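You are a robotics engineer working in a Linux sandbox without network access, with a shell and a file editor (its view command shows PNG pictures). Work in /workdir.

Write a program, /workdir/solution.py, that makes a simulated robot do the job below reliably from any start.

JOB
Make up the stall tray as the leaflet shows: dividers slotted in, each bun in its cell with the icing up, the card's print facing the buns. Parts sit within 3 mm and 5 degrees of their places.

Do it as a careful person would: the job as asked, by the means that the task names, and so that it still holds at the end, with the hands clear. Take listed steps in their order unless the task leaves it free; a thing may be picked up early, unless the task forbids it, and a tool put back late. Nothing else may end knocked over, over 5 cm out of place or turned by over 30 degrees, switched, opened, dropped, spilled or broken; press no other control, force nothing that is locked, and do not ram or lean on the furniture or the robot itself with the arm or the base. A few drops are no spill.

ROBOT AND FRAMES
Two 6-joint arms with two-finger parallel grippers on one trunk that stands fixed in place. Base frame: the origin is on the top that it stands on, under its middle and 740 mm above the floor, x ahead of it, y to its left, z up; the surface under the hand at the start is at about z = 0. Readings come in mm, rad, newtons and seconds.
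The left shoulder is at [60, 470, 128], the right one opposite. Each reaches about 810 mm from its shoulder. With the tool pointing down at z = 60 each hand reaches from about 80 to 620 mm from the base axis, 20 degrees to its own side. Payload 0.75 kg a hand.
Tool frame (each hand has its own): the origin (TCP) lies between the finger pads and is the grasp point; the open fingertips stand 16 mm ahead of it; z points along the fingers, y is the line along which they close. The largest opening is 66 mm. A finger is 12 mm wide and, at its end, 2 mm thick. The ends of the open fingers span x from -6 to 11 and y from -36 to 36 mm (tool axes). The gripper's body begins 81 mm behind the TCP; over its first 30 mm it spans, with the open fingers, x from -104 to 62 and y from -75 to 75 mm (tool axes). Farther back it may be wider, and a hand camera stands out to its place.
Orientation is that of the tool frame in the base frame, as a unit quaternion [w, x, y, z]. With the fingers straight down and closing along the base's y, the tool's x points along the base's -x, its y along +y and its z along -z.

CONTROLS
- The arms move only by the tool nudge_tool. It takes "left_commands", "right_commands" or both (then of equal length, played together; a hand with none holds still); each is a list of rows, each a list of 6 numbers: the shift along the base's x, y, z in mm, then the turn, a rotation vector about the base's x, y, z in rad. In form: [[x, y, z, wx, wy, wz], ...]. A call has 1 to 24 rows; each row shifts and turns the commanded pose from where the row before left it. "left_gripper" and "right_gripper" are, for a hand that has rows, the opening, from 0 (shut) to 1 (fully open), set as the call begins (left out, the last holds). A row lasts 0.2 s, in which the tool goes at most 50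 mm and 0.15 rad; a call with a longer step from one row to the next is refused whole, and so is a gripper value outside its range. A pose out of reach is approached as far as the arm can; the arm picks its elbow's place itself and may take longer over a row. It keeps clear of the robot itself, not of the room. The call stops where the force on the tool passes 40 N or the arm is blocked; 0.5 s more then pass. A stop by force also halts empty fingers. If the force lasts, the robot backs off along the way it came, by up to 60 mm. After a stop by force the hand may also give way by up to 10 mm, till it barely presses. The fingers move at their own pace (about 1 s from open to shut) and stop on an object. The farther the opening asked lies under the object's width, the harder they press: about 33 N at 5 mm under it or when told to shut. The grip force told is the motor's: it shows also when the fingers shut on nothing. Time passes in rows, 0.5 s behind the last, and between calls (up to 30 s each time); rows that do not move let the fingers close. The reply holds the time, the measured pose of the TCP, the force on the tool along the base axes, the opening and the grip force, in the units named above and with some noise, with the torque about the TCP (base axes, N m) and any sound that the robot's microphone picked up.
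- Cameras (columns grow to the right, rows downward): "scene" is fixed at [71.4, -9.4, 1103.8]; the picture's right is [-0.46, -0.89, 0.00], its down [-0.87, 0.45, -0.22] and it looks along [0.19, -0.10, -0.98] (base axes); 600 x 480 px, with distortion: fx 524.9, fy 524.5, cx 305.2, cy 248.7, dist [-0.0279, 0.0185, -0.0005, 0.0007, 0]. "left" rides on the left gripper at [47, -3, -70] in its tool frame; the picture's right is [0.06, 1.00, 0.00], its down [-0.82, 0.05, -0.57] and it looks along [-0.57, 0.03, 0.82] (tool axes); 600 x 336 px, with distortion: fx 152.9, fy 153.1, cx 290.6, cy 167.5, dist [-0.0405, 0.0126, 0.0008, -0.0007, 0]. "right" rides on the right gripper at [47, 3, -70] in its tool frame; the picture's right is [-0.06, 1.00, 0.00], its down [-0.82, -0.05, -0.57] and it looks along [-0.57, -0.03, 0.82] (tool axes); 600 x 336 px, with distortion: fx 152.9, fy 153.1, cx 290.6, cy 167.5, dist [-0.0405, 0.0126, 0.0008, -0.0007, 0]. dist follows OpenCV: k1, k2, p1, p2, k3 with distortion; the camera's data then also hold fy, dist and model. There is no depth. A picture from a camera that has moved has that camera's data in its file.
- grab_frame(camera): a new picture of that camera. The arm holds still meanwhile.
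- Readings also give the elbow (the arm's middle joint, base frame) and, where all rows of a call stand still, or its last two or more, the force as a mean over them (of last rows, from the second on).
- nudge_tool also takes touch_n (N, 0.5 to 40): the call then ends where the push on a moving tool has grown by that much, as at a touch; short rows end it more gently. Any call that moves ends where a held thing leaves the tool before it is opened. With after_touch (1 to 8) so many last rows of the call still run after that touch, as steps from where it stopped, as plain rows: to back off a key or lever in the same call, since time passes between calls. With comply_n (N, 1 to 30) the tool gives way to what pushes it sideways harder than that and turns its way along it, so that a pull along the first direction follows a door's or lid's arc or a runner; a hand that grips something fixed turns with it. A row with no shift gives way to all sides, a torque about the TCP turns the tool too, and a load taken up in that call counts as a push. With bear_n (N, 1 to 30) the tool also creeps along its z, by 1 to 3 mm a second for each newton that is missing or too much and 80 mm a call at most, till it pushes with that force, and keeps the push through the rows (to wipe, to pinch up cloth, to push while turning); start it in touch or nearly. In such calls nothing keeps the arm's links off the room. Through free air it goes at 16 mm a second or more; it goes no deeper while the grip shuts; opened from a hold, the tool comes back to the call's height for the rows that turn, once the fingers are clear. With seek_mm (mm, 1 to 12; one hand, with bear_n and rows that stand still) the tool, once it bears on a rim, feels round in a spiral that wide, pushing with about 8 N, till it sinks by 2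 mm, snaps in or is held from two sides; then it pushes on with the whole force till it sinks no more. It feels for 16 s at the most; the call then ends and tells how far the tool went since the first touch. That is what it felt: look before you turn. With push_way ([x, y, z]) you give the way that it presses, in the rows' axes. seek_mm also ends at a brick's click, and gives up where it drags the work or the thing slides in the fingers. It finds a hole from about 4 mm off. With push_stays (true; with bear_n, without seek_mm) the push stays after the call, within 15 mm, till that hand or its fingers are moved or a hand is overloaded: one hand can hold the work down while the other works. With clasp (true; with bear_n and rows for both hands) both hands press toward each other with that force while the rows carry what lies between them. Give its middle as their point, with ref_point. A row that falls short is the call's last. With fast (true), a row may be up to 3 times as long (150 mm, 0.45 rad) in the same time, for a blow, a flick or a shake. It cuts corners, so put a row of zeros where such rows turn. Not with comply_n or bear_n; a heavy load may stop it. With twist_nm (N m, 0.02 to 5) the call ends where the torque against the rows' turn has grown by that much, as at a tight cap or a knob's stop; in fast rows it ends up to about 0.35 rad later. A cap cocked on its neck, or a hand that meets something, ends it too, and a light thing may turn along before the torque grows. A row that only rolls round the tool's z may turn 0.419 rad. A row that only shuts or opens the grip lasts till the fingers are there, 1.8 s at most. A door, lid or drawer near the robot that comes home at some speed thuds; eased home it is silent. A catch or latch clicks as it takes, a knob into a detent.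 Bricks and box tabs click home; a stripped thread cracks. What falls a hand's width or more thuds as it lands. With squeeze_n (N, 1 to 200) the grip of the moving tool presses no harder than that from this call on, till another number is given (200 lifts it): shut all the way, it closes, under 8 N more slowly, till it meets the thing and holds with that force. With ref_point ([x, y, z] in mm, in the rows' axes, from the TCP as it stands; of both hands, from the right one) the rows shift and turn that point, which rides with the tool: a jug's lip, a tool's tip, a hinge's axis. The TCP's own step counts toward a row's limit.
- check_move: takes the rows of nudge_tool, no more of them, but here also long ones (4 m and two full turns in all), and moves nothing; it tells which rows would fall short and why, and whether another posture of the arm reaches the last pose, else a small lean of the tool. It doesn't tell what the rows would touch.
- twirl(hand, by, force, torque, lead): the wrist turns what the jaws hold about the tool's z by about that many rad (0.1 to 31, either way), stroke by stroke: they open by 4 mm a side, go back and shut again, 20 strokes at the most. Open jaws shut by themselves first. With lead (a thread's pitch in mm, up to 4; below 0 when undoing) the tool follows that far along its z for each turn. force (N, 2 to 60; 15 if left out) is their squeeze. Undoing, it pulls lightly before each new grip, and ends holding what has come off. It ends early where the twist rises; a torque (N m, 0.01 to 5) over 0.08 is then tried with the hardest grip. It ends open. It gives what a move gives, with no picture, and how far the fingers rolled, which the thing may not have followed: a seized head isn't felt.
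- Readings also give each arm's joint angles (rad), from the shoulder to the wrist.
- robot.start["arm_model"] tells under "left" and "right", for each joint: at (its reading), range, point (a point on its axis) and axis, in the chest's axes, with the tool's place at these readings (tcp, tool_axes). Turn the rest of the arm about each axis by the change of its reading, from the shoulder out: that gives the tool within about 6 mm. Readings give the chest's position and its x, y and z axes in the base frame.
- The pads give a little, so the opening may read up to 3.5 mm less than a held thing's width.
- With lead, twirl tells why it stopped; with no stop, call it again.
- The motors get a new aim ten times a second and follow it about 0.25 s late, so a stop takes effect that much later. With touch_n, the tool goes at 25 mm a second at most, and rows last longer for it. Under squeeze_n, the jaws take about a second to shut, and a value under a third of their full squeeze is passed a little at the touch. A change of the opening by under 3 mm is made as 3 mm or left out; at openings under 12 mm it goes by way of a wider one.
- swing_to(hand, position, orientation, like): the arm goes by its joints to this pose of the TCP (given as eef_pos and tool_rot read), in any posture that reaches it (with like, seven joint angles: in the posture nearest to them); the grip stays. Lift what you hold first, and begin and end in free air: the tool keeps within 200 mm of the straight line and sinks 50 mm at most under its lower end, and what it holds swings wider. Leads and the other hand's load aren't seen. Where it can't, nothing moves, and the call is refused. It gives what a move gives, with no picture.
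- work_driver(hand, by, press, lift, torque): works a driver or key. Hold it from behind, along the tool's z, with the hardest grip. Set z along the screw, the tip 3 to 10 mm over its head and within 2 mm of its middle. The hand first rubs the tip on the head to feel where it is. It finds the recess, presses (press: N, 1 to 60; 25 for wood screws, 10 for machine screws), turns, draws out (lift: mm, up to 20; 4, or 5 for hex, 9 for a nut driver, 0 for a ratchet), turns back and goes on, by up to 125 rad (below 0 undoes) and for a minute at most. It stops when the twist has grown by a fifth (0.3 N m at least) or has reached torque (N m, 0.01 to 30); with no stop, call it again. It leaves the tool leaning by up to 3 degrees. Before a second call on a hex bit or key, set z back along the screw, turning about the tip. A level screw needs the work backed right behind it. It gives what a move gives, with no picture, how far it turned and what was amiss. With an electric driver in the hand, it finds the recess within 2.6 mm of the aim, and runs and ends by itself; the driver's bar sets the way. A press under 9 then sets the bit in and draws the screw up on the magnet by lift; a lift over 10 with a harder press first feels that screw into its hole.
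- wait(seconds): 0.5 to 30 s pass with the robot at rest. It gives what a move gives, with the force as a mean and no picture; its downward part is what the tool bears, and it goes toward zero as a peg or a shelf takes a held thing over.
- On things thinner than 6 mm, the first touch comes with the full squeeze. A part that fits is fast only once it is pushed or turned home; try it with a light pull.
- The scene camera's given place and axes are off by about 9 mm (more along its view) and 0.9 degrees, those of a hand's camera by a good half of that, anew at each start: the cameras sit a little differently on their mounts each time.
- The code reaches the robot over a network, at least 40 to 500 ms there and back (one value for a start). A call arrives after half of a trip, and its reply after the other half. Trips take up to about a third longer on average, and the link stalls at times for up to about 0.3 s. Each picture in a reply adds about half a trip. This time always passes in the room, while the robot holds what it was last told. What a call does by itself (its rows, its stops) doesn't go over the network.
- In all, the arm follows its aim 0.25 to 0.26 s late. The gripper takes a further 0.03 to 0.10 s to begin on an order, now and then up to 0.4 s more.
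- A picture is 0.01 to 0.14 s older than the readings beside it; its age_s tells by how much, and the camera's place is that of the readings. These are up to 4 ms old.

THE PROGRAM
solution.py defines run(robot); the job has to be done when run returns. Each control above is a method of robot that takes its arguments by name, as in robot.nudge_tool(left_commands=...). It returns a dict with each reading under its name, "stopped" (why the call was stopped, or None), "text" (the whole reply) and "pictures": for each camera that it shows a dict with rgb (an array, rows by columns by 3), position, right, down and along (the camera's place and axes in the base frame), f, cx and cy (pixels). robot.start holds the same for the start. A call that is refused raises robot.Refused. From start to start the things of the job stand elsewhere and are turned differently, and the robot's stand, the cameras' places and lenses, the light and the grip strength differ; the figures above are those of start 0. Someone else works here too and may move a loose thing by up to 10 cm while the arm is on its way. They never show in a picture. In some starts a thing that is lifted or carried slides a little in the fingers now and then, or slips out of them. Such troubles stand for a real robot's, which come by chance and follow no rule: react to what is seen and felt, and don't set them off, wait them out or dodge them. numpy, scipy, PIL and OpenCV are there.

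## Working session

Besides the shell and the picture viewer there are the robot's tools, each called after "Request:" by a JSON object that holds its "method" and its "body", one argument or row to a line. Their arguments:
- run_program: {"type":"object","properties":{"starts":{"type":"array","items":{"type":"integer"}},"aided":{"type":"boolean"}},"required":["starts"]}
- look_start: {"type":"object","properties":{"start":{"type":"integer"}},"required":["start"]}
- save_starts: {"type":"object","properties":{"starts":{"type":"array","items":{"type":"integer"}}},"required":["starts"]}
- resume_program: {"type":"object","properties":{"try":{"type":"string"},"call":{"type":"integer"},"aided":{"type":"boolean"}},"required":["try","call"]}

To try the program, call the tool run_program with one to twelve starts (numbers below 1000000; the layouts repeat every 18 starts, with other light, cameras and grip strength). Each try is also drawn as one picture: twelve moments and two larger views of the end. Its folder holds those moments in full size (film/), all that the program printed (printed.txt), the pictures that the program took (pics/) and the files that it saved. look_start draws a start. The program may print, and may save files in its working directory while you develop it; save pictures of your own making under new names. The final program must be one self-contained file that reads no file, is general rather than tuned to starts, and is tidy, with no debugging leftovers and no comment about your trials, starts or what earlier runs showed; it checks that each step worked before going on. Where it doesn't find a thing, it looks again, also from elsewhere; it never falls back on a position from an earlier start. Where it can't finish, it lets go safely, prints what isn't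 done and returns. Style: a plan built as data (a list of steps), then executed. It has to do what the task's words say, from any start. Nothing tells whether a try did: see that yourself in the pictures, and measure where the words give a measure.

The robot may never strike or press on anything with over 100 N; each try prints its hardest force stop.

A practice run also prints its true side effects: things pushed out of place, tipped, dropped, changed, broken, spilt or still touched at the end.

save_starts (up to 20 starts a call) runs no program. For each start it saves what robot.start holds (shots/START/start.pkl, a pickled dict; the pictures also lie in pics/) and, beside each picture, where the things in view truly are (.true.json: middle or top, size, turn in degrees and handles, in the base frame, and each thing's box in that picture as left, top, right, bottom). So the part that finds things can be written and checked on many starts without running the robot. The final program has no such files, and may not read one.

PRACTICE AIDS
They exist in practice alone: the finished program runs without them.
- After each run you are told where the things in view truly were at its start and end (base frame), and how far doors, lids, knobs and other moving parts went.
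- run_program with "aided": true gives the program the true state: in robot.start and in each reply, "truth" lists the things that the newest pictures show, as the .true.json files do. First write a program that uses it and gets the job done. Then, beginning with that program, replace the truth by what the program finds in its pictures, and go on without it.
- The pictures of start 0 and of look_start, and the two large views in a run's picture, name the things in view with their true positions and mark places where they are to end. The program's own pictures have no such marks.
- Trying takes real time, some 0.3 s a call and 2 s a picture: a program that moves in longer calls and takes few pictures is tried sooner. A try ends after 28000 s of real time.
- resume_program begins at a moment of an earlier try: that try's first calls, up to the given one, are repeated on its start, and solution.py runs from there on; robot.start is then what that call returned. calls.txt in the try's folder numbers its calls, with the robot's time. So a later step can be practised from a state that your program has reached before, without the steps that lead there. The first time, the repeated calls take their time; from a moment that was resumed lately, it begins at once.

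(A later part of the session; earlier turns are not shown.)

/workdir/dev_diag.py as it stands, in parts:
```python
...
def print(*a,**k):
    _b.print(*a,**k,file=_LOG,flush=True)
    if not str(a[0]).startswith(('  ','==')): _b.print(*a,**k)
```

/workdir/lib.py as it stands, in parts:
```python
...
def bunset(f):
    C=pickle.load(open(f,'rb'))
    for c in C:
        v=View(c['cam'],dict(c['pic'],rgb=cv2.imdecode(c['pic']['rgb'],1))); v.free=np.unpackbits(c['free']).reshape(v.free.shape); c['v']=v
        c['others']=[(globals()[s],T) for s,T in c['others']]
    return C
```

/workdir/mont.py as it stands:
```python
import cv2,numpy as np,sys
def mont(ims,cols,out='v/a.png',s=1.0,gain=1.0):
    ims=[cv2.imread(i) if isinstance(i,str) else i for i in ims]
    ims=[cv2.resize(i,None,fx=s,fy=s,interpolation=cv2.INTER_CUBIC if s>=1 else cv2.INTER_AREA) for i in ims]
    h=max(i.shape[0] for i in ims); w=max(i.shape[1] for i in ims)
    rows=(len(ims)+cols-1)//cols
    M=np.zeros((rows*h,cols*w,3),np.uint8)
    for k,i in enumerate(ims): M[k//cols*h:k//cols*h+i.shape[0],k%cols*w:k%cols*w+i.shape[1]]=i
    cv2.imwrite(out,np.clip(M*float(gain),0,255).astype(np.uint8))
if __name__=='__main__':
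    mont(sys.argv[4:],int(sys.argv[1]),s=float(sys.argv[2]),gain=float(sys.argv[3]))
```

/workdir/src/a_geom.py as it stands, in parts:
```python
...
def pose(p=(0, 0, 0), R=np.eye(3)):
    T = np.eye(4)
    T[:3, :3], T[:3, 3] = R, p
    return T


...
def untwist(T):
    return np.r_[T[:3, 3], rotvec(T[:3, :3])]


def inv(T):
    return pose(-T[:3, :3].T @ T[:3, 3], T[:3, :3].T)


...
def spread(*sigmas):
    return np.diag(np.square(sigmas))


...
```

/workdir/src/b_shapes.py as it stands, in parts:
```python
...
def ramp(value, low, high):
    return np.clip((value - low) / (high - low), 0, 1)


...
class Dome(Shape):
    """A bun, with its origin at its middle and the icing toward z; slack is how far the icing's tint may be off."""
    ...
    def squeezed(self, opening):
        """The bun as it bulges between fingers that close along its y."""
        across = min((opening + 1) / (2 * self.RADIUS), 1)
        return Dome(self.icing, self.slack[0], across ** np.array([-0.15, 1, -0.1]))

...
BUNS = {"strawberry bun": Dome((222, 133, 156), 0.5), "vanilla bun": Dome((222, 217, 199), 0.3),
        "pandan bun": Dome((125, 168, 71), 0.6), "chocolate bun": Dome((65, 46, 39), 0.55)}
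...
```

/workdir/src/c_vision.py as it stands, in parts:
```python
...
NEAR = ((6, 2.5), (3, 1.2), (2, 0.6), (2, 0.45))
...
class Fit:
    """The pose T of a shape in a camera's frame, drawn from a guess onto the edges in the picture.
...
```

```bash
cd /workdir; cat src/h_buns.py src/i_job.py; cat dev_diag.py devlog.py lib.py
```

```text
# ---------------------------------------------------------------- buns

BUN_SQUEEZE, BUN_OPENING = 4.0, 64.0
BUN_HOLD = np.array([3.0, 0.0, 7.0])
BUN_GRIPS = [(2 * abs(lean), tool_pose((0, 0, 0), 0, lean) @ pose(-BUN_HOLD))
             for lean in np.array([0, 10, 20, 30, 40, -10, -20]) * DEG]
HOVER = 58.0


class BunHandler(PlateHandler):
    """Takes the buns from the table to their cells."""

    def best_turn(self, arm, G, spot, part):
        """The least strain of a grip on a bun whose middle is at the spot, and the bun's turn that goes with it."""
        turns = [flat(*spot, yaw_of(self.frame("tray")) + turn) for turn in np.arange(0, 360, 15) * DEG]
        return min(((self.strain(arm, T @ G, BUN_OPENING - 2, [part], HOVER), T) for T in turns),
                   key=lambda option: option[0])

    def best_carry(self, arm, part, start, goal):
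        """The cost, the hand, the grip and the bun's poses at both ends, to carry it between two spots."""
        best = (np.inf, arm, None, None, None)
        for cost, G in BUN_GRIPS if start is not None else [(0, inv(part.at))]:
            if cost + 1 < best[0]:
                setting, there = self.best_turn(arm, G, goal, part)
                taking, here = self.best_turn(arm, G, start, part) if start is not None and setting < np.inf else (0, None)
                best = min(best, (cost + taking + setting, arm, G, here, there), key=lambda option: option[0])
        return best

    def free_spots(self, but):
        """Spots on the bare table with room round them, those first that both arms reach best."""
        spots = np.array(list(itertools.product(range(110, 480, 15), range(-400, 401, 15), [Dome.HALF_HEIGHT])))
        room = np.minimum(self.clearance(spots, [*but, *self.arms], floor=False), self.leeway(spots))
        far = np.max([np.linalg.norm(spots - arm.shoulder, axis=1) for arm in self.arms.values()], axis=0)
        order, chosen = np.argsort(far - 3 * np.minimum(room, 70)), []
        for spot in spots[order[room[order] > 42]]:
            if all(np.linalg.norm(spot - other) > 50 for other in chosen):
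                chosen.append(spot)
        return chosen[:8]

    def plan_bun(self, part, cell):
        """The next carry: to the cell, or else to a spot from which the other hand gets it there. Tells which."""
        start = None if part.on in self.arms else self.where(part)[:3, 3]
        arms = [self.arms[part.on]] if part.on in self.arms else self.arms.values()
        options = [(*self.best_carry(arm, part, start, cell), True) for arm in arms]
        for spot in self.free_spots([part]):
            if min(option[0] for option in options) < 7:
                break
            for arm in arms:
                cost, *carry = self.best_carry(arm, part, start, spot)
                if cost < np.inf:
                    options.append((cost + 2 + self.best_carry(self.other(arm), part, spot, cell)[0], *carry, False))
        cost, *plan = min(options, key=lambda option: option[0])
        if cost == np.inf:
            raise Trouble(f"no grip takes the {part.name} to its cell")
        return plan

    def spot_bun(self, view, part, near, doubt):
        """The pose of a bun that is close to the pose near, or None where the picture does not show it there."""
        eye, doubt = self.belief.eye(view), spread(*doubt, 0.001, 0.001, 0.001)
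        shape = part.shape.squeezed(self.arms[part.on].opening) if part.on in self.arms else part.shape
        fit = best_fit(view, shape, inv(eye) @ near, doubt, self.others(view, [part]), good=0.55)
        return eye @ fit.T if fit.score > 0.4 and fit.count > 25 else None

    def track_bun(self, view, part):
        T = self.spot_bun(view, part, self.where(part), (1.5, 0.3, 1))
        if T is None:
            raise Trouble(f"the {part.name} is not seen in the fingers")
        part.at = inv(self.frame(part.on)) @ T

    def take_bun(self, arm, part, G, T):
        self.park(self.other(arm))
        self.travel(arm, raised(T @ G, HOVER), FULL_OPENING)
        for height in (32, 0):
            view, before = self.look(arm.side), T
            if height:
                self.find_buns(view)
            T = self.spot_bun(view, part, pose(self.where(part)[:3, 3], T[:3, :3]), (3, 3, 2))
            if T is None:
                part.on = "lost"
                raise Trouble(f"the {part.name} is not where it was")
            part.on, part.at = "table", T
            if np.linalg.norm(gap(T, before)[:2]) > 25 or self.room(arm, [self.belief.joints(arm, T @ G)], BUN_OPENING - 4, (), [part])[0] < -3:
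                raise Trouble(f"the {part.name} or its neighbour has been moved")
            self.glide(arm, raised(T @ G, height), STEADY if height else GENTLE)
        arm.set_opening(0, squeeze_n=BUN_SQUEEZE)
        if not holds(arm, part):
            arm.set_opening(FULL_OPENING)
            raise Trouble(f"the fingers did not shut on the {part.name}")
        at = inv(self.frame(arm.side)) @ T
        part.on, part.at = arm.side, moved(at, -EY * at[1, 3])
        self.rise(arm, 45)
        self.track_bun(self.look(arm.side), part)

    def release_bun(self, arm, part, carrier, at):
        arm.set_opening(BUN_OPENING)
        part.on, part.at = carrier, at
        self.rise(arm, 38, GENTLE)

    def set_down(self, arm, part, T):
        self.travel(arm, raised(T, 45) @ inv(part.at))
        self.track_bun(self.look(arm.side), part)
        self.glide(arm, T @ inv(part.at), GENTLE)
        self.release_bun(arm, part, "table", T)

    def set_in_cell(self, arm, part, place):
        """Lowers the bun into the middle of its cell by sight and lets go."""
        self.travel(arm, raised(self.frame("tray") @ place, HOVER) @ inv(part.at))
        for height, slack in ((12, (3, 4)), (1.5, (0.8, 1.5)), (1.5, (0.8, 1.5))):
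            view = self.look(arm.side)
            self.track_bun(view, part)
            self.settle(arm, raised(self.see_tray(view) @ place, height) @ inv(part.at), part.at[:3, 3], slack)
        self.release_bun(arm, part, "tray", place)
        self.check_bun(self.look(arm.side), part, place, 2.3)

    def check_bun(self, view, part, place, slack):
        tray = self.see_tray(view)
        T = self.spot_bun(view, part, tray @ place, (2, 2, 0.3))
        if T is None:
            part.on = "lost"
            raise Trouble(f"the {part.name} is not seen in its cell")
        part.at = inv(tray) @ T
        if np.linalg.norm(gap(part.at, place)[:2]) > slack:
            raise Trouble(f"the {part.name} is not in the middle of its cell")

    def fill(self, part, place):
        """The whole step for a bun."""
        for _ in range(3):
            arm, G, here, there, direct = self.plan_bun(part, (self.frame("tray") @ place)[:3, 3])
            turn = rot(EZ * (yaw_of(there) - yaw_of(self.frame("tray"))))
            if here is not None:
                self.take_bun(arm, part, G, here)
            if direct:
                return self.set_in_cell(arm, part, pose(place[:3, 3], turn))
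            self.set_down(arm, part, there)
        raise Trouble(f"the {part.name} does not get to its cell")


# ---------------------------------------------------------------- the job

def cell(column, row):
    return flat((column - 1.5) * PITCH, row * PITCH / 2, FLOOR + Dome.HALF_HEIGHT)


BACK, FRONT = 1, -1
# The leaflet's steps in their order: what to do, with which part, and that part's place in the tray's frame.
PLAN = [
    ("slot_in", "long divider", flat(0, 0, FLOOR)),
    ("slot_in", "short divider", flat(-PITCH, 0, FLOOR, np.pi / 2)),
    ("slot_in", "short divider", flat(0, 0, FLOOR, np.pi / 2)),
    ("slot_in", "short divider", flat(PITCH, 0, FLOOR, np.pi / 2)),
    ("slot_in", "card", flat(0, 83.5, FLOOR)),
    ("fill", "strawberry bun", cell(0, BACK)),
    ("fill", "vanilla bun", cell(1, BACK)),
    ("fill", "pandan bun", cell(2, BACK)),
    ("fill", "chocolate bun", cell(3, BACK)),
    ("fill", "pandan bun", cell(0, FRONT)),
    ("fill", "chocolate bun", cell(1, FRONT)),
    ("fill", "strawberry bun", cell(2, FRONT)),
    ("fill", "vanilla bun", cell(3, FRONT)),
]
ATTEMPTS = 8


class Worker(BunHandler):
    """Works through the plan, and takes stock and tries again where a step did not work."""

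    def __init__(self, robot):
        super().__init__(robot)
        self.chosen, self.done = {}, set()

    def choose(self, number):
        """The part for a step: the one it has begun with, else the nearest of its kind that is not spoken for."""
        _, name, place = PLAN[number]
        if number not in self.chosen or self.chosen[number].on in ("table", "lost"):
            taken = [part for other, part in self.chosen.items() if other != number]
            goal = self.frame("tray") @ place
            self.chosen[number] = min((part for part in self.parts if part.name == name and part not in taken),
                                      key=lambda part: np.inf if part.on == "lost" else np.linalg.norm(gap(self.where(part), goal)[:2]))
        if self.chosen[number].on == "lost":
            raise Trouble(f"the {name} is not found")
        return self.chosen[number]

    def get_clear(self):
        """Raises the hands out of the work, and notes what they no longer hold."""
        for arm in self.arms.values():
            for part in self.on(arm.side):
                if not holds(arm, part):
                    part.on = "lost"
            lowest = self.flesh(arm, arm.q, arm.opening, self.load(arm))[0][:, 2].min()
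            if lowest < 50:
                self.rise(arm, 58 - lowest, GENTLE)

    def take_stock(self, wanted):
        """Looks the table over, from more and more places till the tray and a wanted part are seen."""
        def note(view):
            seen.update(self.find_fixtures(view))
            self.find_buns(view)
            self.chart(view)
            return "tray" in seen and any(part.name == wanted and part.on != "lost" and part not in placed
                                          for part in self.parts)

        seen, placed = set(), [self.chosen[number] for number in self.done]
        self.get_clear()
        for arm in self.arms.values():
            self.park(arm)
        if note(self.look("scene")):
            return
        for arm in (arm for arm in list(self.arms.values())[::-1] if not self.on(arm.side)):
            for x, y in LOOKOUTS:
                if note(self.overlook(arm, x, np.sign(arm.shoulder[1]) * y)):
                    return
            self.park(arm)

    def carry_out(self, number):
        action, name, place = PLAN[number]
        for attempt in range(ATTEMPTS):
            try:
                if attempt:
                    self.take_stock(name)
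                getattr(self, action)(self.choose(number), place)
                return self.done.add(number)
            except (Trouble, self.robot.Refused) as trouble:
                print(f"step {number + 1}: {trouble}")
        raise Trouble(f"step {number + 1} did not work")

    def finish(self):
        self.get_clear()
        for arm in self.arms.values():
            self.park(arm)


def run(robot):
    worker = Worker(robot)
    try:
        worker.get_bearings()
        for number in range(len(PLAN)):
            worker.carry_out(number)
    except (Trouble, robot.Refused) as trouble:
        print("stopped:", trouble)
    worker.finish()
    left = [f"{name} (step {number + 1})" for number, (_, name, _) in enumerate(PLAN) if number not in worker.done]
    print("not done: " + ", ".join(left) if left else "the tray is made up")


# ======== dev diagnostics (truth is only printed, never used)
def _things():
    t=getattr(REC,'truth',None)
    if isinstance(t,dict): t=t.get('things',t)
    return t or []
def _true_tray():
    for t in _things():
        if 'tray' in t['name']: return flat(*t['centre'][:2],0,t['yaw']*DEG)@flat(0,-8)
def _true_rel(name,near):
    Tt=_true_tray()
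    c=[(apply(inv(Tt),t['centre']),t) for t in _things() if name in t['name'] and 'stand' not in t['name']] if Tt is not None else []
    return min(c,key=lambda c:np.linalg.norm(c[0]-near)) if c else (None,None)
def _mid(part): return part.shape.bounds.mean(0)
def _wrap(cls,name,after):
    f=getattr(cls,name)
    def g(self,*a,**k):
        r=f(self,*a,**k); after(self,r,*a,**k); return r
    setattr(cls,name,g)
def _seen(self,tray,view):
    for part in self.on(view.camera):
        T=inv(tray)@self.where(part); p=apply(T,_mid(part)); q,t=_true_rel(part.name,p)
        print('     %d seen %s'%(REC.n,p),'tilt %.1f'%np.degrees(np.arccos(T[2,2])),'' if q is None else 'true-seen %s tilt %s'%((q-p).round(1),t.get('tilt')),getattr(part,'_d',np.zeros(0)).round(1))
_wrap(PlateHandler,'see_tray',_seen)
_sw=PlateHandler.sway
def _sway(s,arm,part,goal,stage,size):
    a=s.stance(part,goal); _sw(s,arm,part,goal,stage,size); print('    ',REC.n,'stage',STAGES.index(stage),a.round(1),'->',s.stance(part,goal).round(1))
PlateHandler.sway=_sway
_wrap(PlateHandler,'track',lambda s,r,view,part,doubt:setattr(part,'_d',untwist(inv(part._at0)@part.at)[[0,2,4]]*[1,1,57]))
_wrap(PlateHandler,'pinch',lambda s,r,arm,part,T:setattr(part,'_at0',part.at))
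_wrap(Mover,'settle',lambda s,r,arm,T,p,slack:print('    ',REC.n,'settle',(apply(s.frame(arm.side),p)-apply(T,p)).round(1)) if slack[0]<1 else 0)
import sys as _sys, pickle as _pk
_SNAP=open('snaps.pkl','wb')
def _snap(s,v,camera):
    _pk.dump((REC.n,dict(x=s.belief.x,P=s.belief.P,found=s.found,leaflets=s.leaflets,arms={k:(a.q,a.opening,a.mount) for k,a in s.arms.items()},
        parts=[(p.name,p.on,p.at,p.gripped_at) for p in s.parts],cam=camera,caller=_sys._getframe(2).f_code.co_name,truth=_things())),_SNAP); _SNAP.flush()
_wrap(Bench,'look',_snap)
def _spot(s,T,view,part,near,doubt):
    if T is None: print('    ',REC.n,'spot',part.name,None); return
    d=untwist(inv(near)@T)*[1,1,1,57,57,57]
    if part.on in s.arms: return
    print('    ',REC.n,'spot',part.name,part.on,d if isinstance(part.shape,Solid) else gap(T,near)[:3])
_wrap(PlateHandler,'spot_plate',_spot); _wrap(BunHandler,'spot_bun',_spot)
def _chk(s,r,view,part,place,slack):
    q,t=_true_rel(part.name,place[:3,3]); print('    ',REC.n,'check',gap(part.at,place)[:3],'true',None if q is None else q-place[:3,3])
_wrap(BunHandler,'check_bun',_chk)
_wrap(BunHandler,'take_bun',lambda s,r,arm,part,G,T:print('    ',REC.n,'took',arm.side,'open',arm.opening,'at',part.at[:3,3],'F',REC.last[arm.side+'_gripper_force']))
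_wrap(PlateHandler,'take_plate',lambda s,r,arm,part,G:print('    ',REC.n,'took',arm.side,'open',arm.opening,'slip',untwist(G@part.at)*[1,1,1,57,57,57]))
_wrap(Worker,'choose',lambda s,r,n:print('== step',n+1,r.name,r.on,'t',REC.t,'call',REC.n))
_wrap(Mover,'get_bearings',lambda s,r:print('lost after survey',[p.name for p in s.on('lost')],'leaflets',len(s.leaflets),'card yaw',round(yaw_of(s.parts[1].at),1)))
def _judge(s,r):
    REC.grab_frame(camera='scene'); o=[]; ok=True
    for _,name,place in PLAN:
        m=apply(place,(LONG if 'long' in name else SHORT if 'short' in name else CARD).bounds.mean(0)) if 'bun' not in name else place[:3,3]
        q,t=_true_rel(name,m)
        if q is None: o.append(name[:2]+'?'); continue
        e=np.linalg.norm(q-m); ok&=e<3 and t.get('tilt',0)<5; o.append('%s%.1f'%(name[:2],e)+('/%s'%t['tilt'] if t.get('tilt') else ''))
    print('JUDGE',ok,*o)
_wrap(Worker,'finish',_judge)
import builtins as _b
_LOG=open('diag.txt','w')
def print(*a,**k):
    _b.print(*a,**k,file=_LOG,flush=True)
    if not str(a[0]).startswith(('  ','==')): _b.print(*a,**k)


# ======== dev logging
import pickle as _pickle, time as _time, traceback as _tb
np.set_printoptions(precision=2, suppress=True, linewidth=190)
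class _Rec:
    def __init__(s, robot):
        s.r = robot; s.start = robot.start; s.Refused = robot.Refused; s.log = []; s.n = 0; s.t = 0; s.last = robot.start
        s.f = open('log.pkl', 'wb'); s.put('start', {}, robot.start)
    def put(s, m, k, r):
        r = dict(r); r['pictures'] = {c: dict(p, rgb=cv2.imencode('.png', p['rgb'])[1].tobytes()) for c, p in r.get('pictures', {}).items()}
        _pickle.dump((m, k, r), s.f); s.f.flush()
    def __getattr__(s, m):
        def call(**k):
            r = getattr(s.r, m)(**k); s.n += 1; s.t = r.get('time', s.t); s.put(m, k, r)
            if 'time' in r: s.last = r
            if 'truth' in r: s.truth = r['truth']
            if r.get('stopped') or 'sound' in r.get('text', '') or 'heard' in r.get('text', ''):
                print('  !! call', s.n, r.get('stopped'), [l for l in r['text'].split('\n') if not l.startswith(('left_', 'right_', 'chest', 'time'))])
            return r
        return call
_run = run
REC = None
def run(robot):
    global REC
    REC = _Rec(robot); t = _time.time()
    try: _run(REC)
    finally: print('calls', REC.n, 'robot time', REC.t, 'real', round(_time.time() - t), 'cpu', round(_time.process_time()))
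import os; os.environ["OMP_NUM_THREADS"]=os.environ["OPENBLAS_NUM_THREADS"]="1"
import glob,pickle,json,time,sys
for f in sorted(glob.glob('/workdir/src/*.py')): exec(compile(open(f).read(),f,'exec'))
from mont import mont
np.set_printoptions(precision=2,suppress=True,linewidth=190)
def start(i): return pickle.load(open(f'/workdir/shots/{i}/start.pkl','rb'))
def truth(i): return json.load(open(f'/workdir/shots/{i}/pics/000_scene.true.json'))['things']
class Dummy:
    def __init__(s,st): s.start=st
def draw(view,fits,s=2,gain=1.3,mask=True):
    im=np.clip(view.image[...,::-1]*gain,0,255)
    if mask: im[view.free==0]=im[view.free==0]*.7+[50,0,0]
    im=cv2.resize(im.astype(np.uint8),None,fx=s,fy=s,interpolation=cv2.INTER_CUBIC)
    for f in fits:
        if len(f.points)==0: continue
        uv=(view.project(apply(f.T,f.points))+.5)*s-.5
        for p,w in zip(uv,f.found): cv2.circle(im,(int(p[0]*8),int(p[1]*8)),6,(0,int(255*w),int(255*(1-w))),-1,cv2.LINE_AA,3)
    return im
def load(run):
    d=sorted(glob.glob(f'/workdir/runs/{run}'))[-1]; f=open(d+'/log.pkl','rb'); L=[]
    while True:
        try: m,k,r=pickle.load(f)
        except (EOFError,pickle.UnpicklingError): return L
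        for p in r['pictures'].values(): p['rgb']=cv2.imdecode(np.frombuffer(p['rgb'],np.uint8),1)
        L.append((m,k,r))
class Replay:
    def __init__(s,L): s.L=L; s.start=L[0][2]; s.i=0; s.Refused=type('Refused',(Exception,),{})
    def __getattr__(s,m):
        def call(**k):
            s.i+=1
            if s.i>=len(s.L): raise SystemExit('log ended')
            if s.L[s.i][0]!=m: raise SystemExit(f'diverged at {s.i}: {m} vs {s.L[s.i][0]}')
            return s.L[s.i][2]
        return call
def views(L,b):
    """steps through a log, keeping the bench's arms up"""
    for n,(m,k,r) in enumerate(L):
        if 'time' in r:
            for a in b.arms.values(): a.read(r)
        if m=='grab_frame':
            b.robot=type('R',(),{'grab_frame':staticmethod(lambda camera:r)}); yield n,b.look(k['camera'])
def restore(L,S,n,cls=None):
    """a worker in the state it had at picture n, and that picture"""
    b=(cls or Worker)(Dummy(L[0][2])); s=S[n]; b.belief.x,b.belief.P,b.found,b.leaflets=s['x'].copy(),s['P'].copy(),set(s['found']),list(s['leaflets'])
    for k,a in b.arms.items(): a.q,a.opening,a.mount=s['arms'][k]
    for p,(_,on,at,doubt) in zip(b.parts,s['parts']): p.on,p.at,p.gripped_at=on,at,doubt
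    v=View(s['cam'],L[n][2]['pictures'][s['cam']]); b.mask(v); return b,v
def snaps(run):
    if os.path.exists(f'/workdir/runs/{run}/snap.pkl'): return pickle.load(open(f'/workdir/runs/{run}/snap.pkl','rb'))
    f=open(f'/workdir/runs/{run}/snaps.pkl','rb'); S={}
    while True:
        try: n,s=pickle.load(f); S[n]=s
        except (EOFError,pickle.UnpicklingError): return S
cv2.setNumThreads(1)
def bunset(f):
    C=pickle.load(open(f,'rb'))
    for c in C:
        v=View(c['cam'],dict(c['pic'],rgb=cv2.imdecode(c['pic']['rgb'],1))); v.free=np.unpackbits(c['free']).reshape(v.free.shape); c['v']=v
        c['others']=[(globals()[s],T) for s,T in c['others']]
    return C
```

```bash
cd /workdir; cat bunset.py t28.py t33.py show.py; ls runs
```

```text
"""bunset.py OUT RUN... : close-ups of buns with their true pose in the camera (through the tray's fit)"""
from lib import *
out=[]
for run in sys.argv[2:]:
  L=load(run); S=snaps(run)
  for n in sorted(S):
    s=S[n]
    if s['cam']=='scene' or s['caller'] not in('seen_off','set_in_cell','check_bun','hover') : continue
    b,v=restore(L,S,n); tr=[t for t in s['truth'] if 'tray' in t['name']]
    if not tr: continue
    Tt=flat(*tr[0]['centre'][:2],0,tr[0]['yaw']*DEG)@flat(0,-8.1)
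    f=Fit(v,b.fixture('tray'),*b.belief.expect(v,'tray'),b.others(v,['tray']),WIDE)
    H=b.frame(v.camera); t=min([t for t in s['truth'] if 'bun' in t['name']],key=lambda t:np.linalg.norm(t['centre']-H[:3,3]))
    T=f.T@inv(Tt)@pose(t['centre'],rot(EZ*(yaw_of(H@flat(0,0,0,np.pi/2))-np.pi/2)))
    part=min([p for p in b.parts if p.name==t['name'] and p.on!='lost'],key=lambda p:np.linalg.norm(b.where(p)[:3,3]-H[:3,3]))
    nm={TRAY:'TRAY',STAND:'STAND',LONG:'LONG',SHORT:'SHORT',CARD:'CARD'}
    oth=[(nm[sh],f.T@inv(inv(b.belief.eye(v))@b.frame('tray'))@X) for sh,X in b.others(v,[part]) if sh in nm]
    pic=dict(L[n][2]['pictures'][v.camera]); pic['rgb']=cv2.imencode('.png',pic['rgb'])[1]
    out.append(dict(run=run,n=n,cam=v.camera,pic=pic,free=np.packbits(v.free),T=T,tray=f.T,name=t['name'],held=b.arms[v.camera].opening<58,opening=b.arms[v.camera].opening,tilt=t['tilt'],others=oth,rel=apply(inv(Tt),t['centre']),mount=b.arms[v.camera].mount))
pickle.dump(out,open(sys.argv[1],'wb')); print(len(out))
from lib import *
C=bunset('buns1.pkl')
def ev(cs,mk,zs=3):
    R=[]
    for c in cs:
        f=Fit(c['v'],mk(c),c['T'],spread(3,3,zs,.001,.001,.001),c['others'],NEAR); R.append([f.score,*untwist(inv(c['T'])@f.T)[:3]])
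    R=np.array(R); return 'score %.3f'%R[:,0].mean(),'bias',R[:,1:].mean(0),'sd',R[:,1:].std(0)
F=[c for c in C if not c['held']]; H=[c for c in C if c['held']][::2]; print(len(F),len(H))
for r,w,p in [(27,-1,(4,2.8)),(27.5,-1,(4,2.8)),(28,-1,(4,2.8)),(28,-1,(4,2.4)),(28,-4,(4,2.4)),(28,-4,(3,2.6)),(28,-6,(3,2.6)),(28,-3,(3,2.2))]:
    Dome.RADIUS,Dome.WAIST,Dome.POWERS=r,w,p
    print(r,w,p,*ev(F,lambda c:Dome(BUNS[c['name']].icing,.5)))
    print('      held',*ev(H,lambda c:Dome(BUNS[c['name']].icing,.5).squeezed(c['opening'])))
from lib import *
C=bunset(sys.argv[1]); ims=[]
for c in C:
    if c['run'][4:]+':%d'%c['n'] not in sys.argv[2:] and str(c['n']) not in sys.argv[2:]: continue
    sh=BUNS[c['name']].squeezed(c['opening']) if c['held'] else BUNS[c['name']]
    f=Fit(c['v'],sh,c['T'],spread(3,3,1.5,.001,.001,.001),c['others'],NEAR); print(c['n'],f.score,untwist(inv(c['T'])@f.T)[:3])
    u,w=c['v'].project(c['T'][:3,3]).astype(int); ims.append(draw(c['v'],[f],4,2.2,False)[4*(w-58):4*(w+58),4*(u-58):4*(u+58)])
mont(ims,4)
"""show.py run:n,n [u0 u1 v0 v1 scale cols]: pictures with the kit drawn as believed just before"""
from lib import *
ims=[]; A=[a for a in sys.argv[1:] if ':' in a]; o=[int(a) for a in sys.argv[1:] if ':' not in a] or [0,600,0,336,1,2]
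for a in A:
    run,ns=a.split(':'); L=load(run); S=snaps(run)
    for n in map(int,ns.split(',')):
        b,v=restore(L,S,n); s=o[4]; im=draw(v,[],s,1.4,False); back=inv(b.belief.eye(v))
        B=[(sh,back@T) for sh,T in b.bodies()]
        for k,(sh,T) in enumerate(B):
            if T[2,3]<0 or (isinstance(sh,Dome) and T[2,3]<40): continue
            P=sh.outline(v,T,B[:k]+B[k+1:])[0]
            for p in (v.project(apply(T,P))+.5)*s-.5: cv2.circle(im,(int(p[0]*8),int(p[1]*8)),4 if s<3 else 7,(255,255,0),-1,cv2.LINE_AA,3)
        im=im[s*o[2]:s*o[3],s*o[0]:s*o[1]].copy(); cv2.putText(im,str(n),(3,15),0,.5,(0,255,255)); ims.append(im)
mont(ims,o[5])
002_start5
003_start9
004_start9
005_start9
006_start9
007_start4
007_start7
008_start0
008_start1
008_start10
008_start11
008_start2
008_start3
008_start4
008_start5
008_start6
008_start7
008_start8
008_start9
009_start0
009_start4
010_start0
010_start10
010_start4
010_start6
011_start0
011_start10
011_start4
011_start6
```

View /workdir/start0/pics/000_scene.png

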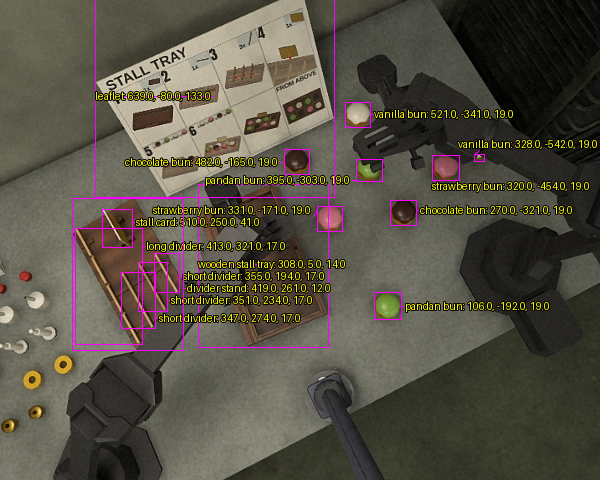

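```bash
cd /workdir; python3 - <<'E'
from lib import *
for f in ('buns1.pkl','buns2.pkl'):
    C=bunset(f)
    print(f,[(c['n'],c['name'][:3],int(c['held']),int(c['rel'][2])) for c in C])
E
ls runs/011_start0; cat mont.py
```

```text
buns1.pkl [(183, 'str', 1, 88), (185, 'str', 1, 54), (187, 'str', 1, 27), (189, 'str', 1, 37), (191, 'str', 1, 27), (193, 'str', 1, 35), (195, 'str', 1, 26), (198, 'str', 0, 25), (210, 'str', 1, 90), (212, 'str', 1, 55), (214, 'str', 1, 26), (216, 'str', 1, 32), (218, 'str', 1, 28), (221, 'str', 0, 25), (236, 'van', 1, 89), (238, 'van', 1, 54), (240, 'van', 1, 28), (242, 'van', 1, 32), (244, 'van', 1, 27), (246, 'van', 1, 31), (248, 'van', 1, 27), (250, 'van', 1, 33), (252, 'van', 1, 27), (255, 'van', 0, 25), (267, 'van', 1, 87), (269, 'van', 1, 54), (271, 'van', 1, 27), (274, 'van', 0, 25), (287, 'van', 1, 84), (289, 'van', 1, 56), (291, 'van', 1, 26), (293, 'van', 1, 33), (295, 'van', 1, 27), (297, 'van', 1, 37), (299, 'van', 1, 28), (302, 'van', 0, 25), (316, 'pan', 1, 83), (318, 'pan', 1, 53), (320, 'pan', 1, 27), (323, 'pan', 0, 25)]
buns2.pkl [(167, 'str', 1, 83), (169, 'str', 1, 35), (171, 'str', 1, 26), (174, 'str', 0, 25), (184, 'van', 1, 85), (186, 'van', 1, 37), (189, 'van', 1, 26), (193, 'van', 0, 25), (204, 'pan', 1, 83), (206, 'pan', 1, 38), (210, 'pan', 1, 29), (217, 'pan', 0, 25), (228, 'cho', 1, 86), (231, 'cho', 1, 39), (233, 'cho', 1, 28), (237, 'cho', 0, 25), (247, 'pan', 1, 84), (249, 'pan', 1, 39), (252, 'pan', 1, 28), (257, 'pan', 0, 25), (267, 'cho', 1, 82), (269, 'cho', 1, 39), (271, 'cho', 1, 31), (277, 'cho', 0, 25)]
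calls.txt
diag.txt
film
film.png
log.pkl
pics
printed.txt
snaps.pkl
solution.py
import cv2,numpy as np,sys
def mont(ims,cols,out='v/a.png',s=1.0,gain=1.0):
    ims=[cv2.imread(i) if isinstance(i,str) else i for i in ims]
    ims=[cv2.resize(i,None,fx=s,fy=s,interpolation=cv2.INTER_CUBIC if s>=1 else cv2.INTER_AREA) for i in ims]
    h=max(i.shape[0] for i in ims); w=max(i.shape[1] for i in ims)
    rows=(len(ims)+cols-1)//cols
    M=np.zeros((rows*h,cols*w,3),np.uint8)
    for k,i in enumerate(ims): M[k//cols*h:k//cols*h+i.shape[0],k%cols*w:k%cols*w+i.shape[1]]=i
    cv2.imwrite(out,np.clip(M*float(gain),0,255).astype(np.uint8))
if __name__=='__main__':
    mont(sys.argv[4:],int(sys.argv[1]),s=float(sys.argv[2]),gain=float(sys.argv[3]))
```

```bash
cd /workdir; python3 t33.py buns2.pkl 171 174 189 193 210 217 233 237
```

```text
171 0.779124248922736 [ 0.57 -0.58 -0.12]
174 0.7818909889318567 [-0.01  0.46  0.74]
189 0.8178683299643795 [-0.31  0.24  0.49]
193 0.6528154279737393 [0.61 0.69 0.09]
210 0.4193561152211417 [ 1.1   0.26 -1.9 ]
217 0.6095566365983012 [ 1.34  0.54 -1.72]
233 0.5770408911471482 [ 0.83 -0.45 -1.4 ]
237 0.5208795606489547 [-0.44 -0.7   0.86]
```

View /workdir/v/a.png

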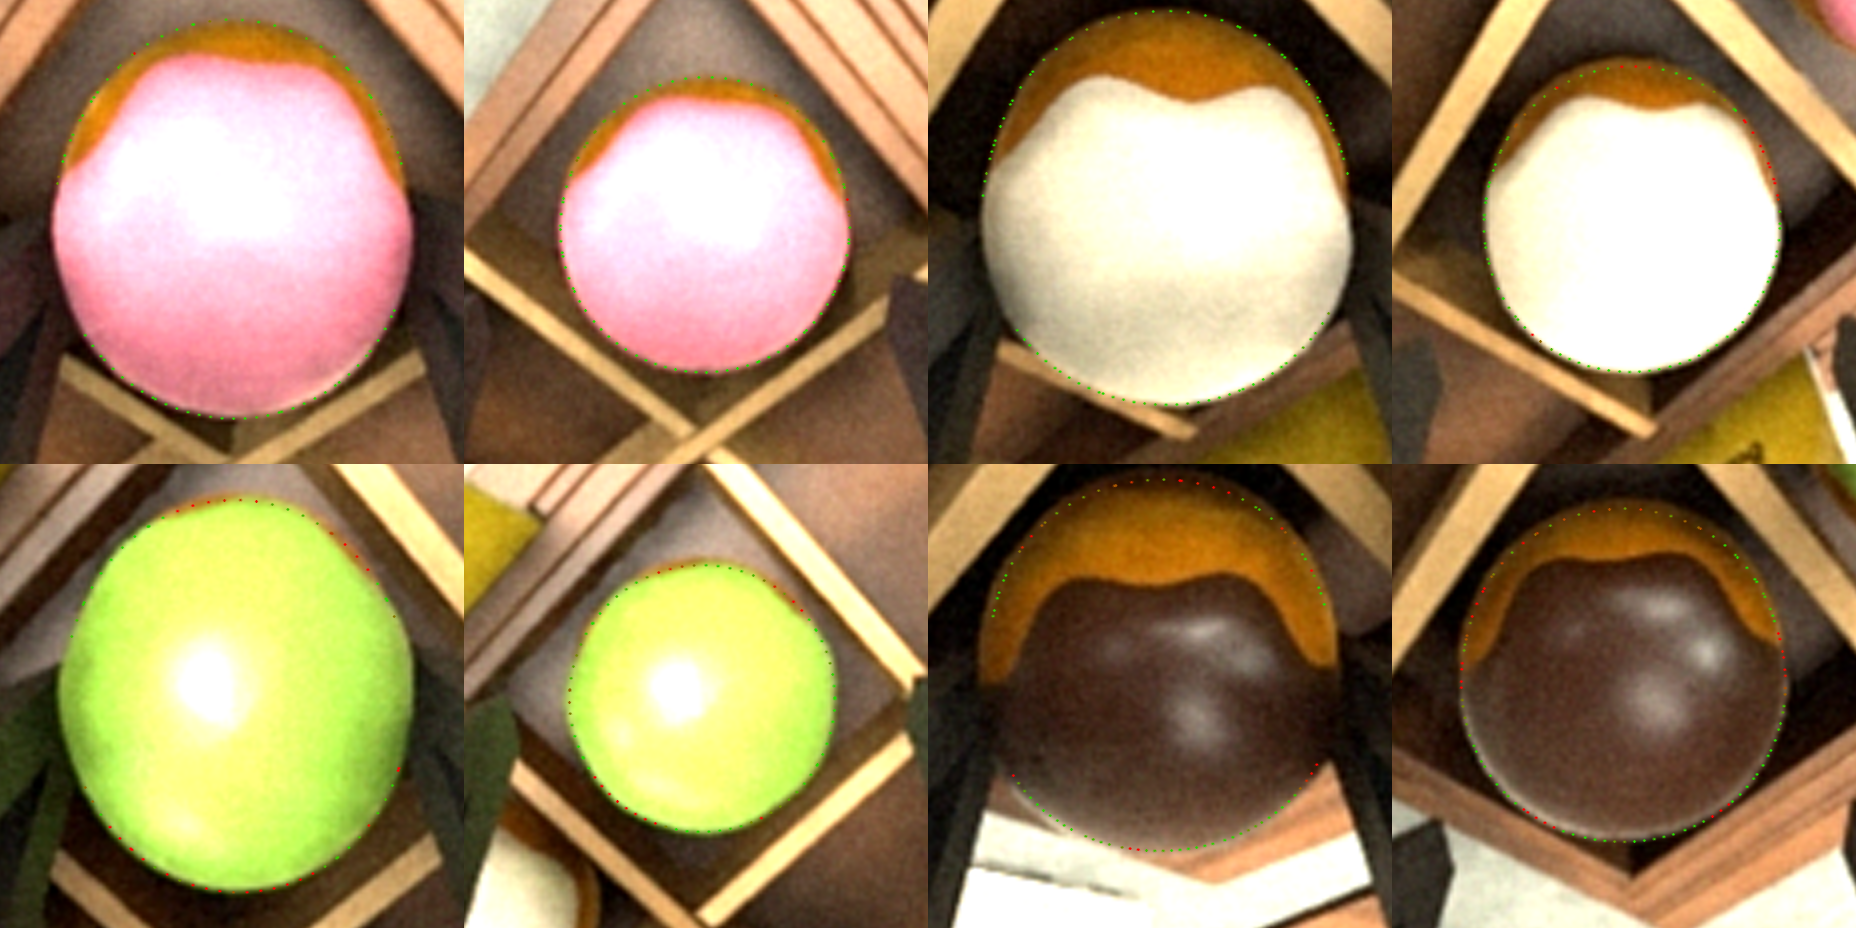

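```bash
cd /workdir; cat > t34.py <<'E'
from lib import *
C=[c for f in sys.argv[1:] or ('buns1.pkl','buns2.pkl') for c in bunset(f)]
C=[c for i,c in enumerate(C) if not(c['held'] and c['name'][0] in 'sv' and i%3 and i<36)]
rng=np.random.default_rng(0); N=rng.normal(size=(len(C),3))*1.2
def ev(label,cs=C,show=False):
    R=[]
    for c,d in zip(cs,N):
        sh=Dome(BUNS[c['name']].icing,.5); sh=sh.squeezed(c['opening']) if c['held'] else sh
        g=c['T']@pose(d*([1,.3,1] if c['held'] else [1,1,.2]))
        f=Fit(c['v'],sh,g,spread(3,3,3 if c['held'] else .4,.001,.001,.001),c['others'],NEAR); R.append([f.score,*untwist(inv(c['T'])@f.T)[:3]])
    R=np.array(R); H=np.array([c['held'] for c in cs]); K=np.array([c['name'][0] for c in cs])
    print(label,'held score %.2f/%.2f'%(R[H,0].mean(),R[H,0].min()),R[H,1:].mean(0),R[H,1:].std(0),'free %.2f/%.2f'%(R[~H,0].mean(),R[~H,0].min()),R[~H,1:].mean(0),R[~H,1:].std(0))
    if show:
        for k in 'svpc': print('   ',k,R[H&(K==k)].mean(0),R[H&(K==k)].std(0),R[~H&(K==k)].mean(0))
if __name__=='__main__':
  ev('old',show=True)
  def mk(off,lo,hi,c0,c1,sharp,far):
    def judge(self,profile,wanted):
        rise,level=profile[:,5:-1]-profile[:,1:-5],(profile[:,5:-1]+profile[:,1:-5])/2+off
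        size=np.linalg.norm(rise,axis=-1)
        rel=np.linalg.norm(rise/level,axis=-1)
        if sharp:
            wide=np.linalg.norm(ndimage.uniform_filter1d(rise,11,axis=1)/level,axis=-1); rel=rel-sharp*wide
        red,_,blue=profile[:,:-6].transpose(2,0,1)
        return size,ramp(rel,lo,hi)*ramp((red-blue)/(red+blue+8),c1,c0)
    return judge
  for a in [(20,.12,.5,.45,.6,0,0),(20,.05,.25,.45,.6,1,0),(20,.05,.25,.35,.5,1,0),(20,.05,.25,.55,.7,1,0),(12,.1,.4,.45,.6,.7,0)]:
    Dome.judge=mk(*a); ev(a,show=True)
E
python3 t34.py
```

```text
old held score 0.62/0.39 [-0.28  0.13  0.27] [1.14 0.59 1.2 ] free 0.66/0.49 [ 0.16 -0.1   0.45] [0.56 0.72 0.4 ]
    s [ 0.68 -0.4   0.33  0.78] [0.07 0.9  0.73 1.34] [0.75 0.41 0.59 0.87]
    v [ 0.72 -0.34  0.37  0.05] [0.08 0.61 0.31 0.5 ] [ 0.74  0.37 -0.09  0.44]
    p [ 0.52 -0.11  0.14  0.45] [0.09 1.36 0.44 1.47] [ 0.59  0.12 -0.09  0.08]
    c [ 0.57 -0.27 -0.51 -0.33] [0.08 1.59 0.39 0.89] [ 0.51 -0.59 -1.2   0.4 ]
(20, 0.12, 0.5, 0.45, 0.6, 0, 0) held score 0.57/0.39 [-0.42  0.13  0.37] [1.03 0.54 1.26] free 0.64/0.48 [-0.06  0.08  0.28] [0.64 0.46 0.76]
    s [ 0.57 -0.42  0.37  1.01] [0.11 0.99 0.67 1.29] [0.69 0.25 0.51 0.93]
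    v [ 0.58 -0.55  0.27  0.43] [0.1  0.52 0.33 0.74] [ 0.67 -0.01 -0.01  0.7 ]
    p [ 0.52 -0.05  0.23  0.06] [0.09 1.32 0.34 1.61] [ 0.57  0.28 -0.07 -0.07]
    c [ 0.61 -0.79 -0.55 -0.09] [0.08 1.   0.2  0.75] [ 0.61 -1.12 -0.16 -1.01]
(20, 0.05, 0.25, 0.45, 0.6, 1, 0) held score 0.56/0.38 [-0.4   0.12  0.27] [1.02 0.55 1.44] free 0.62/0.47 [-0.09  0.07  0.31] [0.64 0.49 0.75]
    s [ 0.58 -0.36  0.38  1.1 ] [0.1  0.94 0.72 1.6 ] [0.66 0.26 0.52 0.91]
    v [ 0.58 -0.51  0.26  0.14] [0.1  0.42 0.32 0.31] [ 0.64 -0.05 -0.02  0.74]
    p [ 0.5  -0.09  0.21 -0.09] [0.08 1.39 0.32 1.94] [ 0.55  0.22 -0.06  0.01]
    c [ 0.59 -0.77 -0.56 -0.1 ] [0.07 0.96 0.2  0.76] [ 0.61 -1.17 -0.22 -1.03]
(20, 0.05, 0.25, 0.35, 0.5, 1, 0) held score 0.43/0.18 [-0.73  0.13  1.07] [1.18 0.73 1.91] free 0.43/0.23 [-0.1   0.09  0.1 ] [0.71 0.46 0.56]
    s [ 0.49 -0.52  0.34  2.13] [0.11 0.94 0.66 2.  ] [0.45 0.23 0.47 0.47]
    v [ 0.35 -1.09  0.11  0.93] [0.1  0.86 0.59 1.31] [0.4  0.   0.09 0.42]
    p [ 0.4  -0.36  0.3   0.95] [0.11 1.62 0.88 2.35] [ 0.4   0.29 -0.01 -0.09]
    c [ 0.49 -1.   -0.34  0.07] [0.11 0.87 0.49 0.82] [ 0.53 -1.38 -0.32 -0.84]
(20, 0.05, 0.25, 0.55, 0.7, 1, 0) held score 0.66/0.52 [-0.41  0.13  0.2 ] [0.96 0.55 1.36] free 0.71/0.61 [-0.04  0.06  0.76] [0.75 0.49 0.58]
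    s [ 0.67 -0.39  0.34  0.82] [0.07 0.96 0.72 1.48] [0.76 0.25 0.51 1.01]
    v [ 0.72 -0.5   0.28  0.16] [0.07 0.37 0.32 0.32] [ 0.72 -0.09 -0.03  0.81]
    p [ 0.61 -0.15  0.23 -0.08] [0.05 1.24 0.34 1.92] [ 0.64  0.21 -0.08  0.04]
    c [ 0.66 -0.69 -0.51 -0.15] [0.04 0.99 0.23 0.72] [ 0.73 -0.77 -0.25  1.34]
(12, 0.1, 0.4, 0.45, 0.6, 0.7, 0) held score 0.56/0.34 [-0.4   0.11  0.32] [1.02 0.56 1.4 ] free 0.62/0.47 [-0.08  0.07  0.3 ] [0.64 0.48 0.75]
    s [ 0.57 -0.35  0.37  1.11] [0.1  0.95 0.72 1.61] [0.67 0.26 0.51 0.92]
    v [ 0.58 -0.5   0.26  0.14] [0.1  0.42 0.31 0.31] [ 0.65 -0.04 -0.02  0.73]
    p [ 0.49 -0.1   0.17  0.08] [0.09 1.38 0.38 1.86] [ 0.54  0.24 -0.06 -0.  ]
    c [ 0.6  -0.78 -0.55 -0.09] [0.07 0.97 0.2  0.75] [ 0.61 -1.17 -0.22 -1.01]
```

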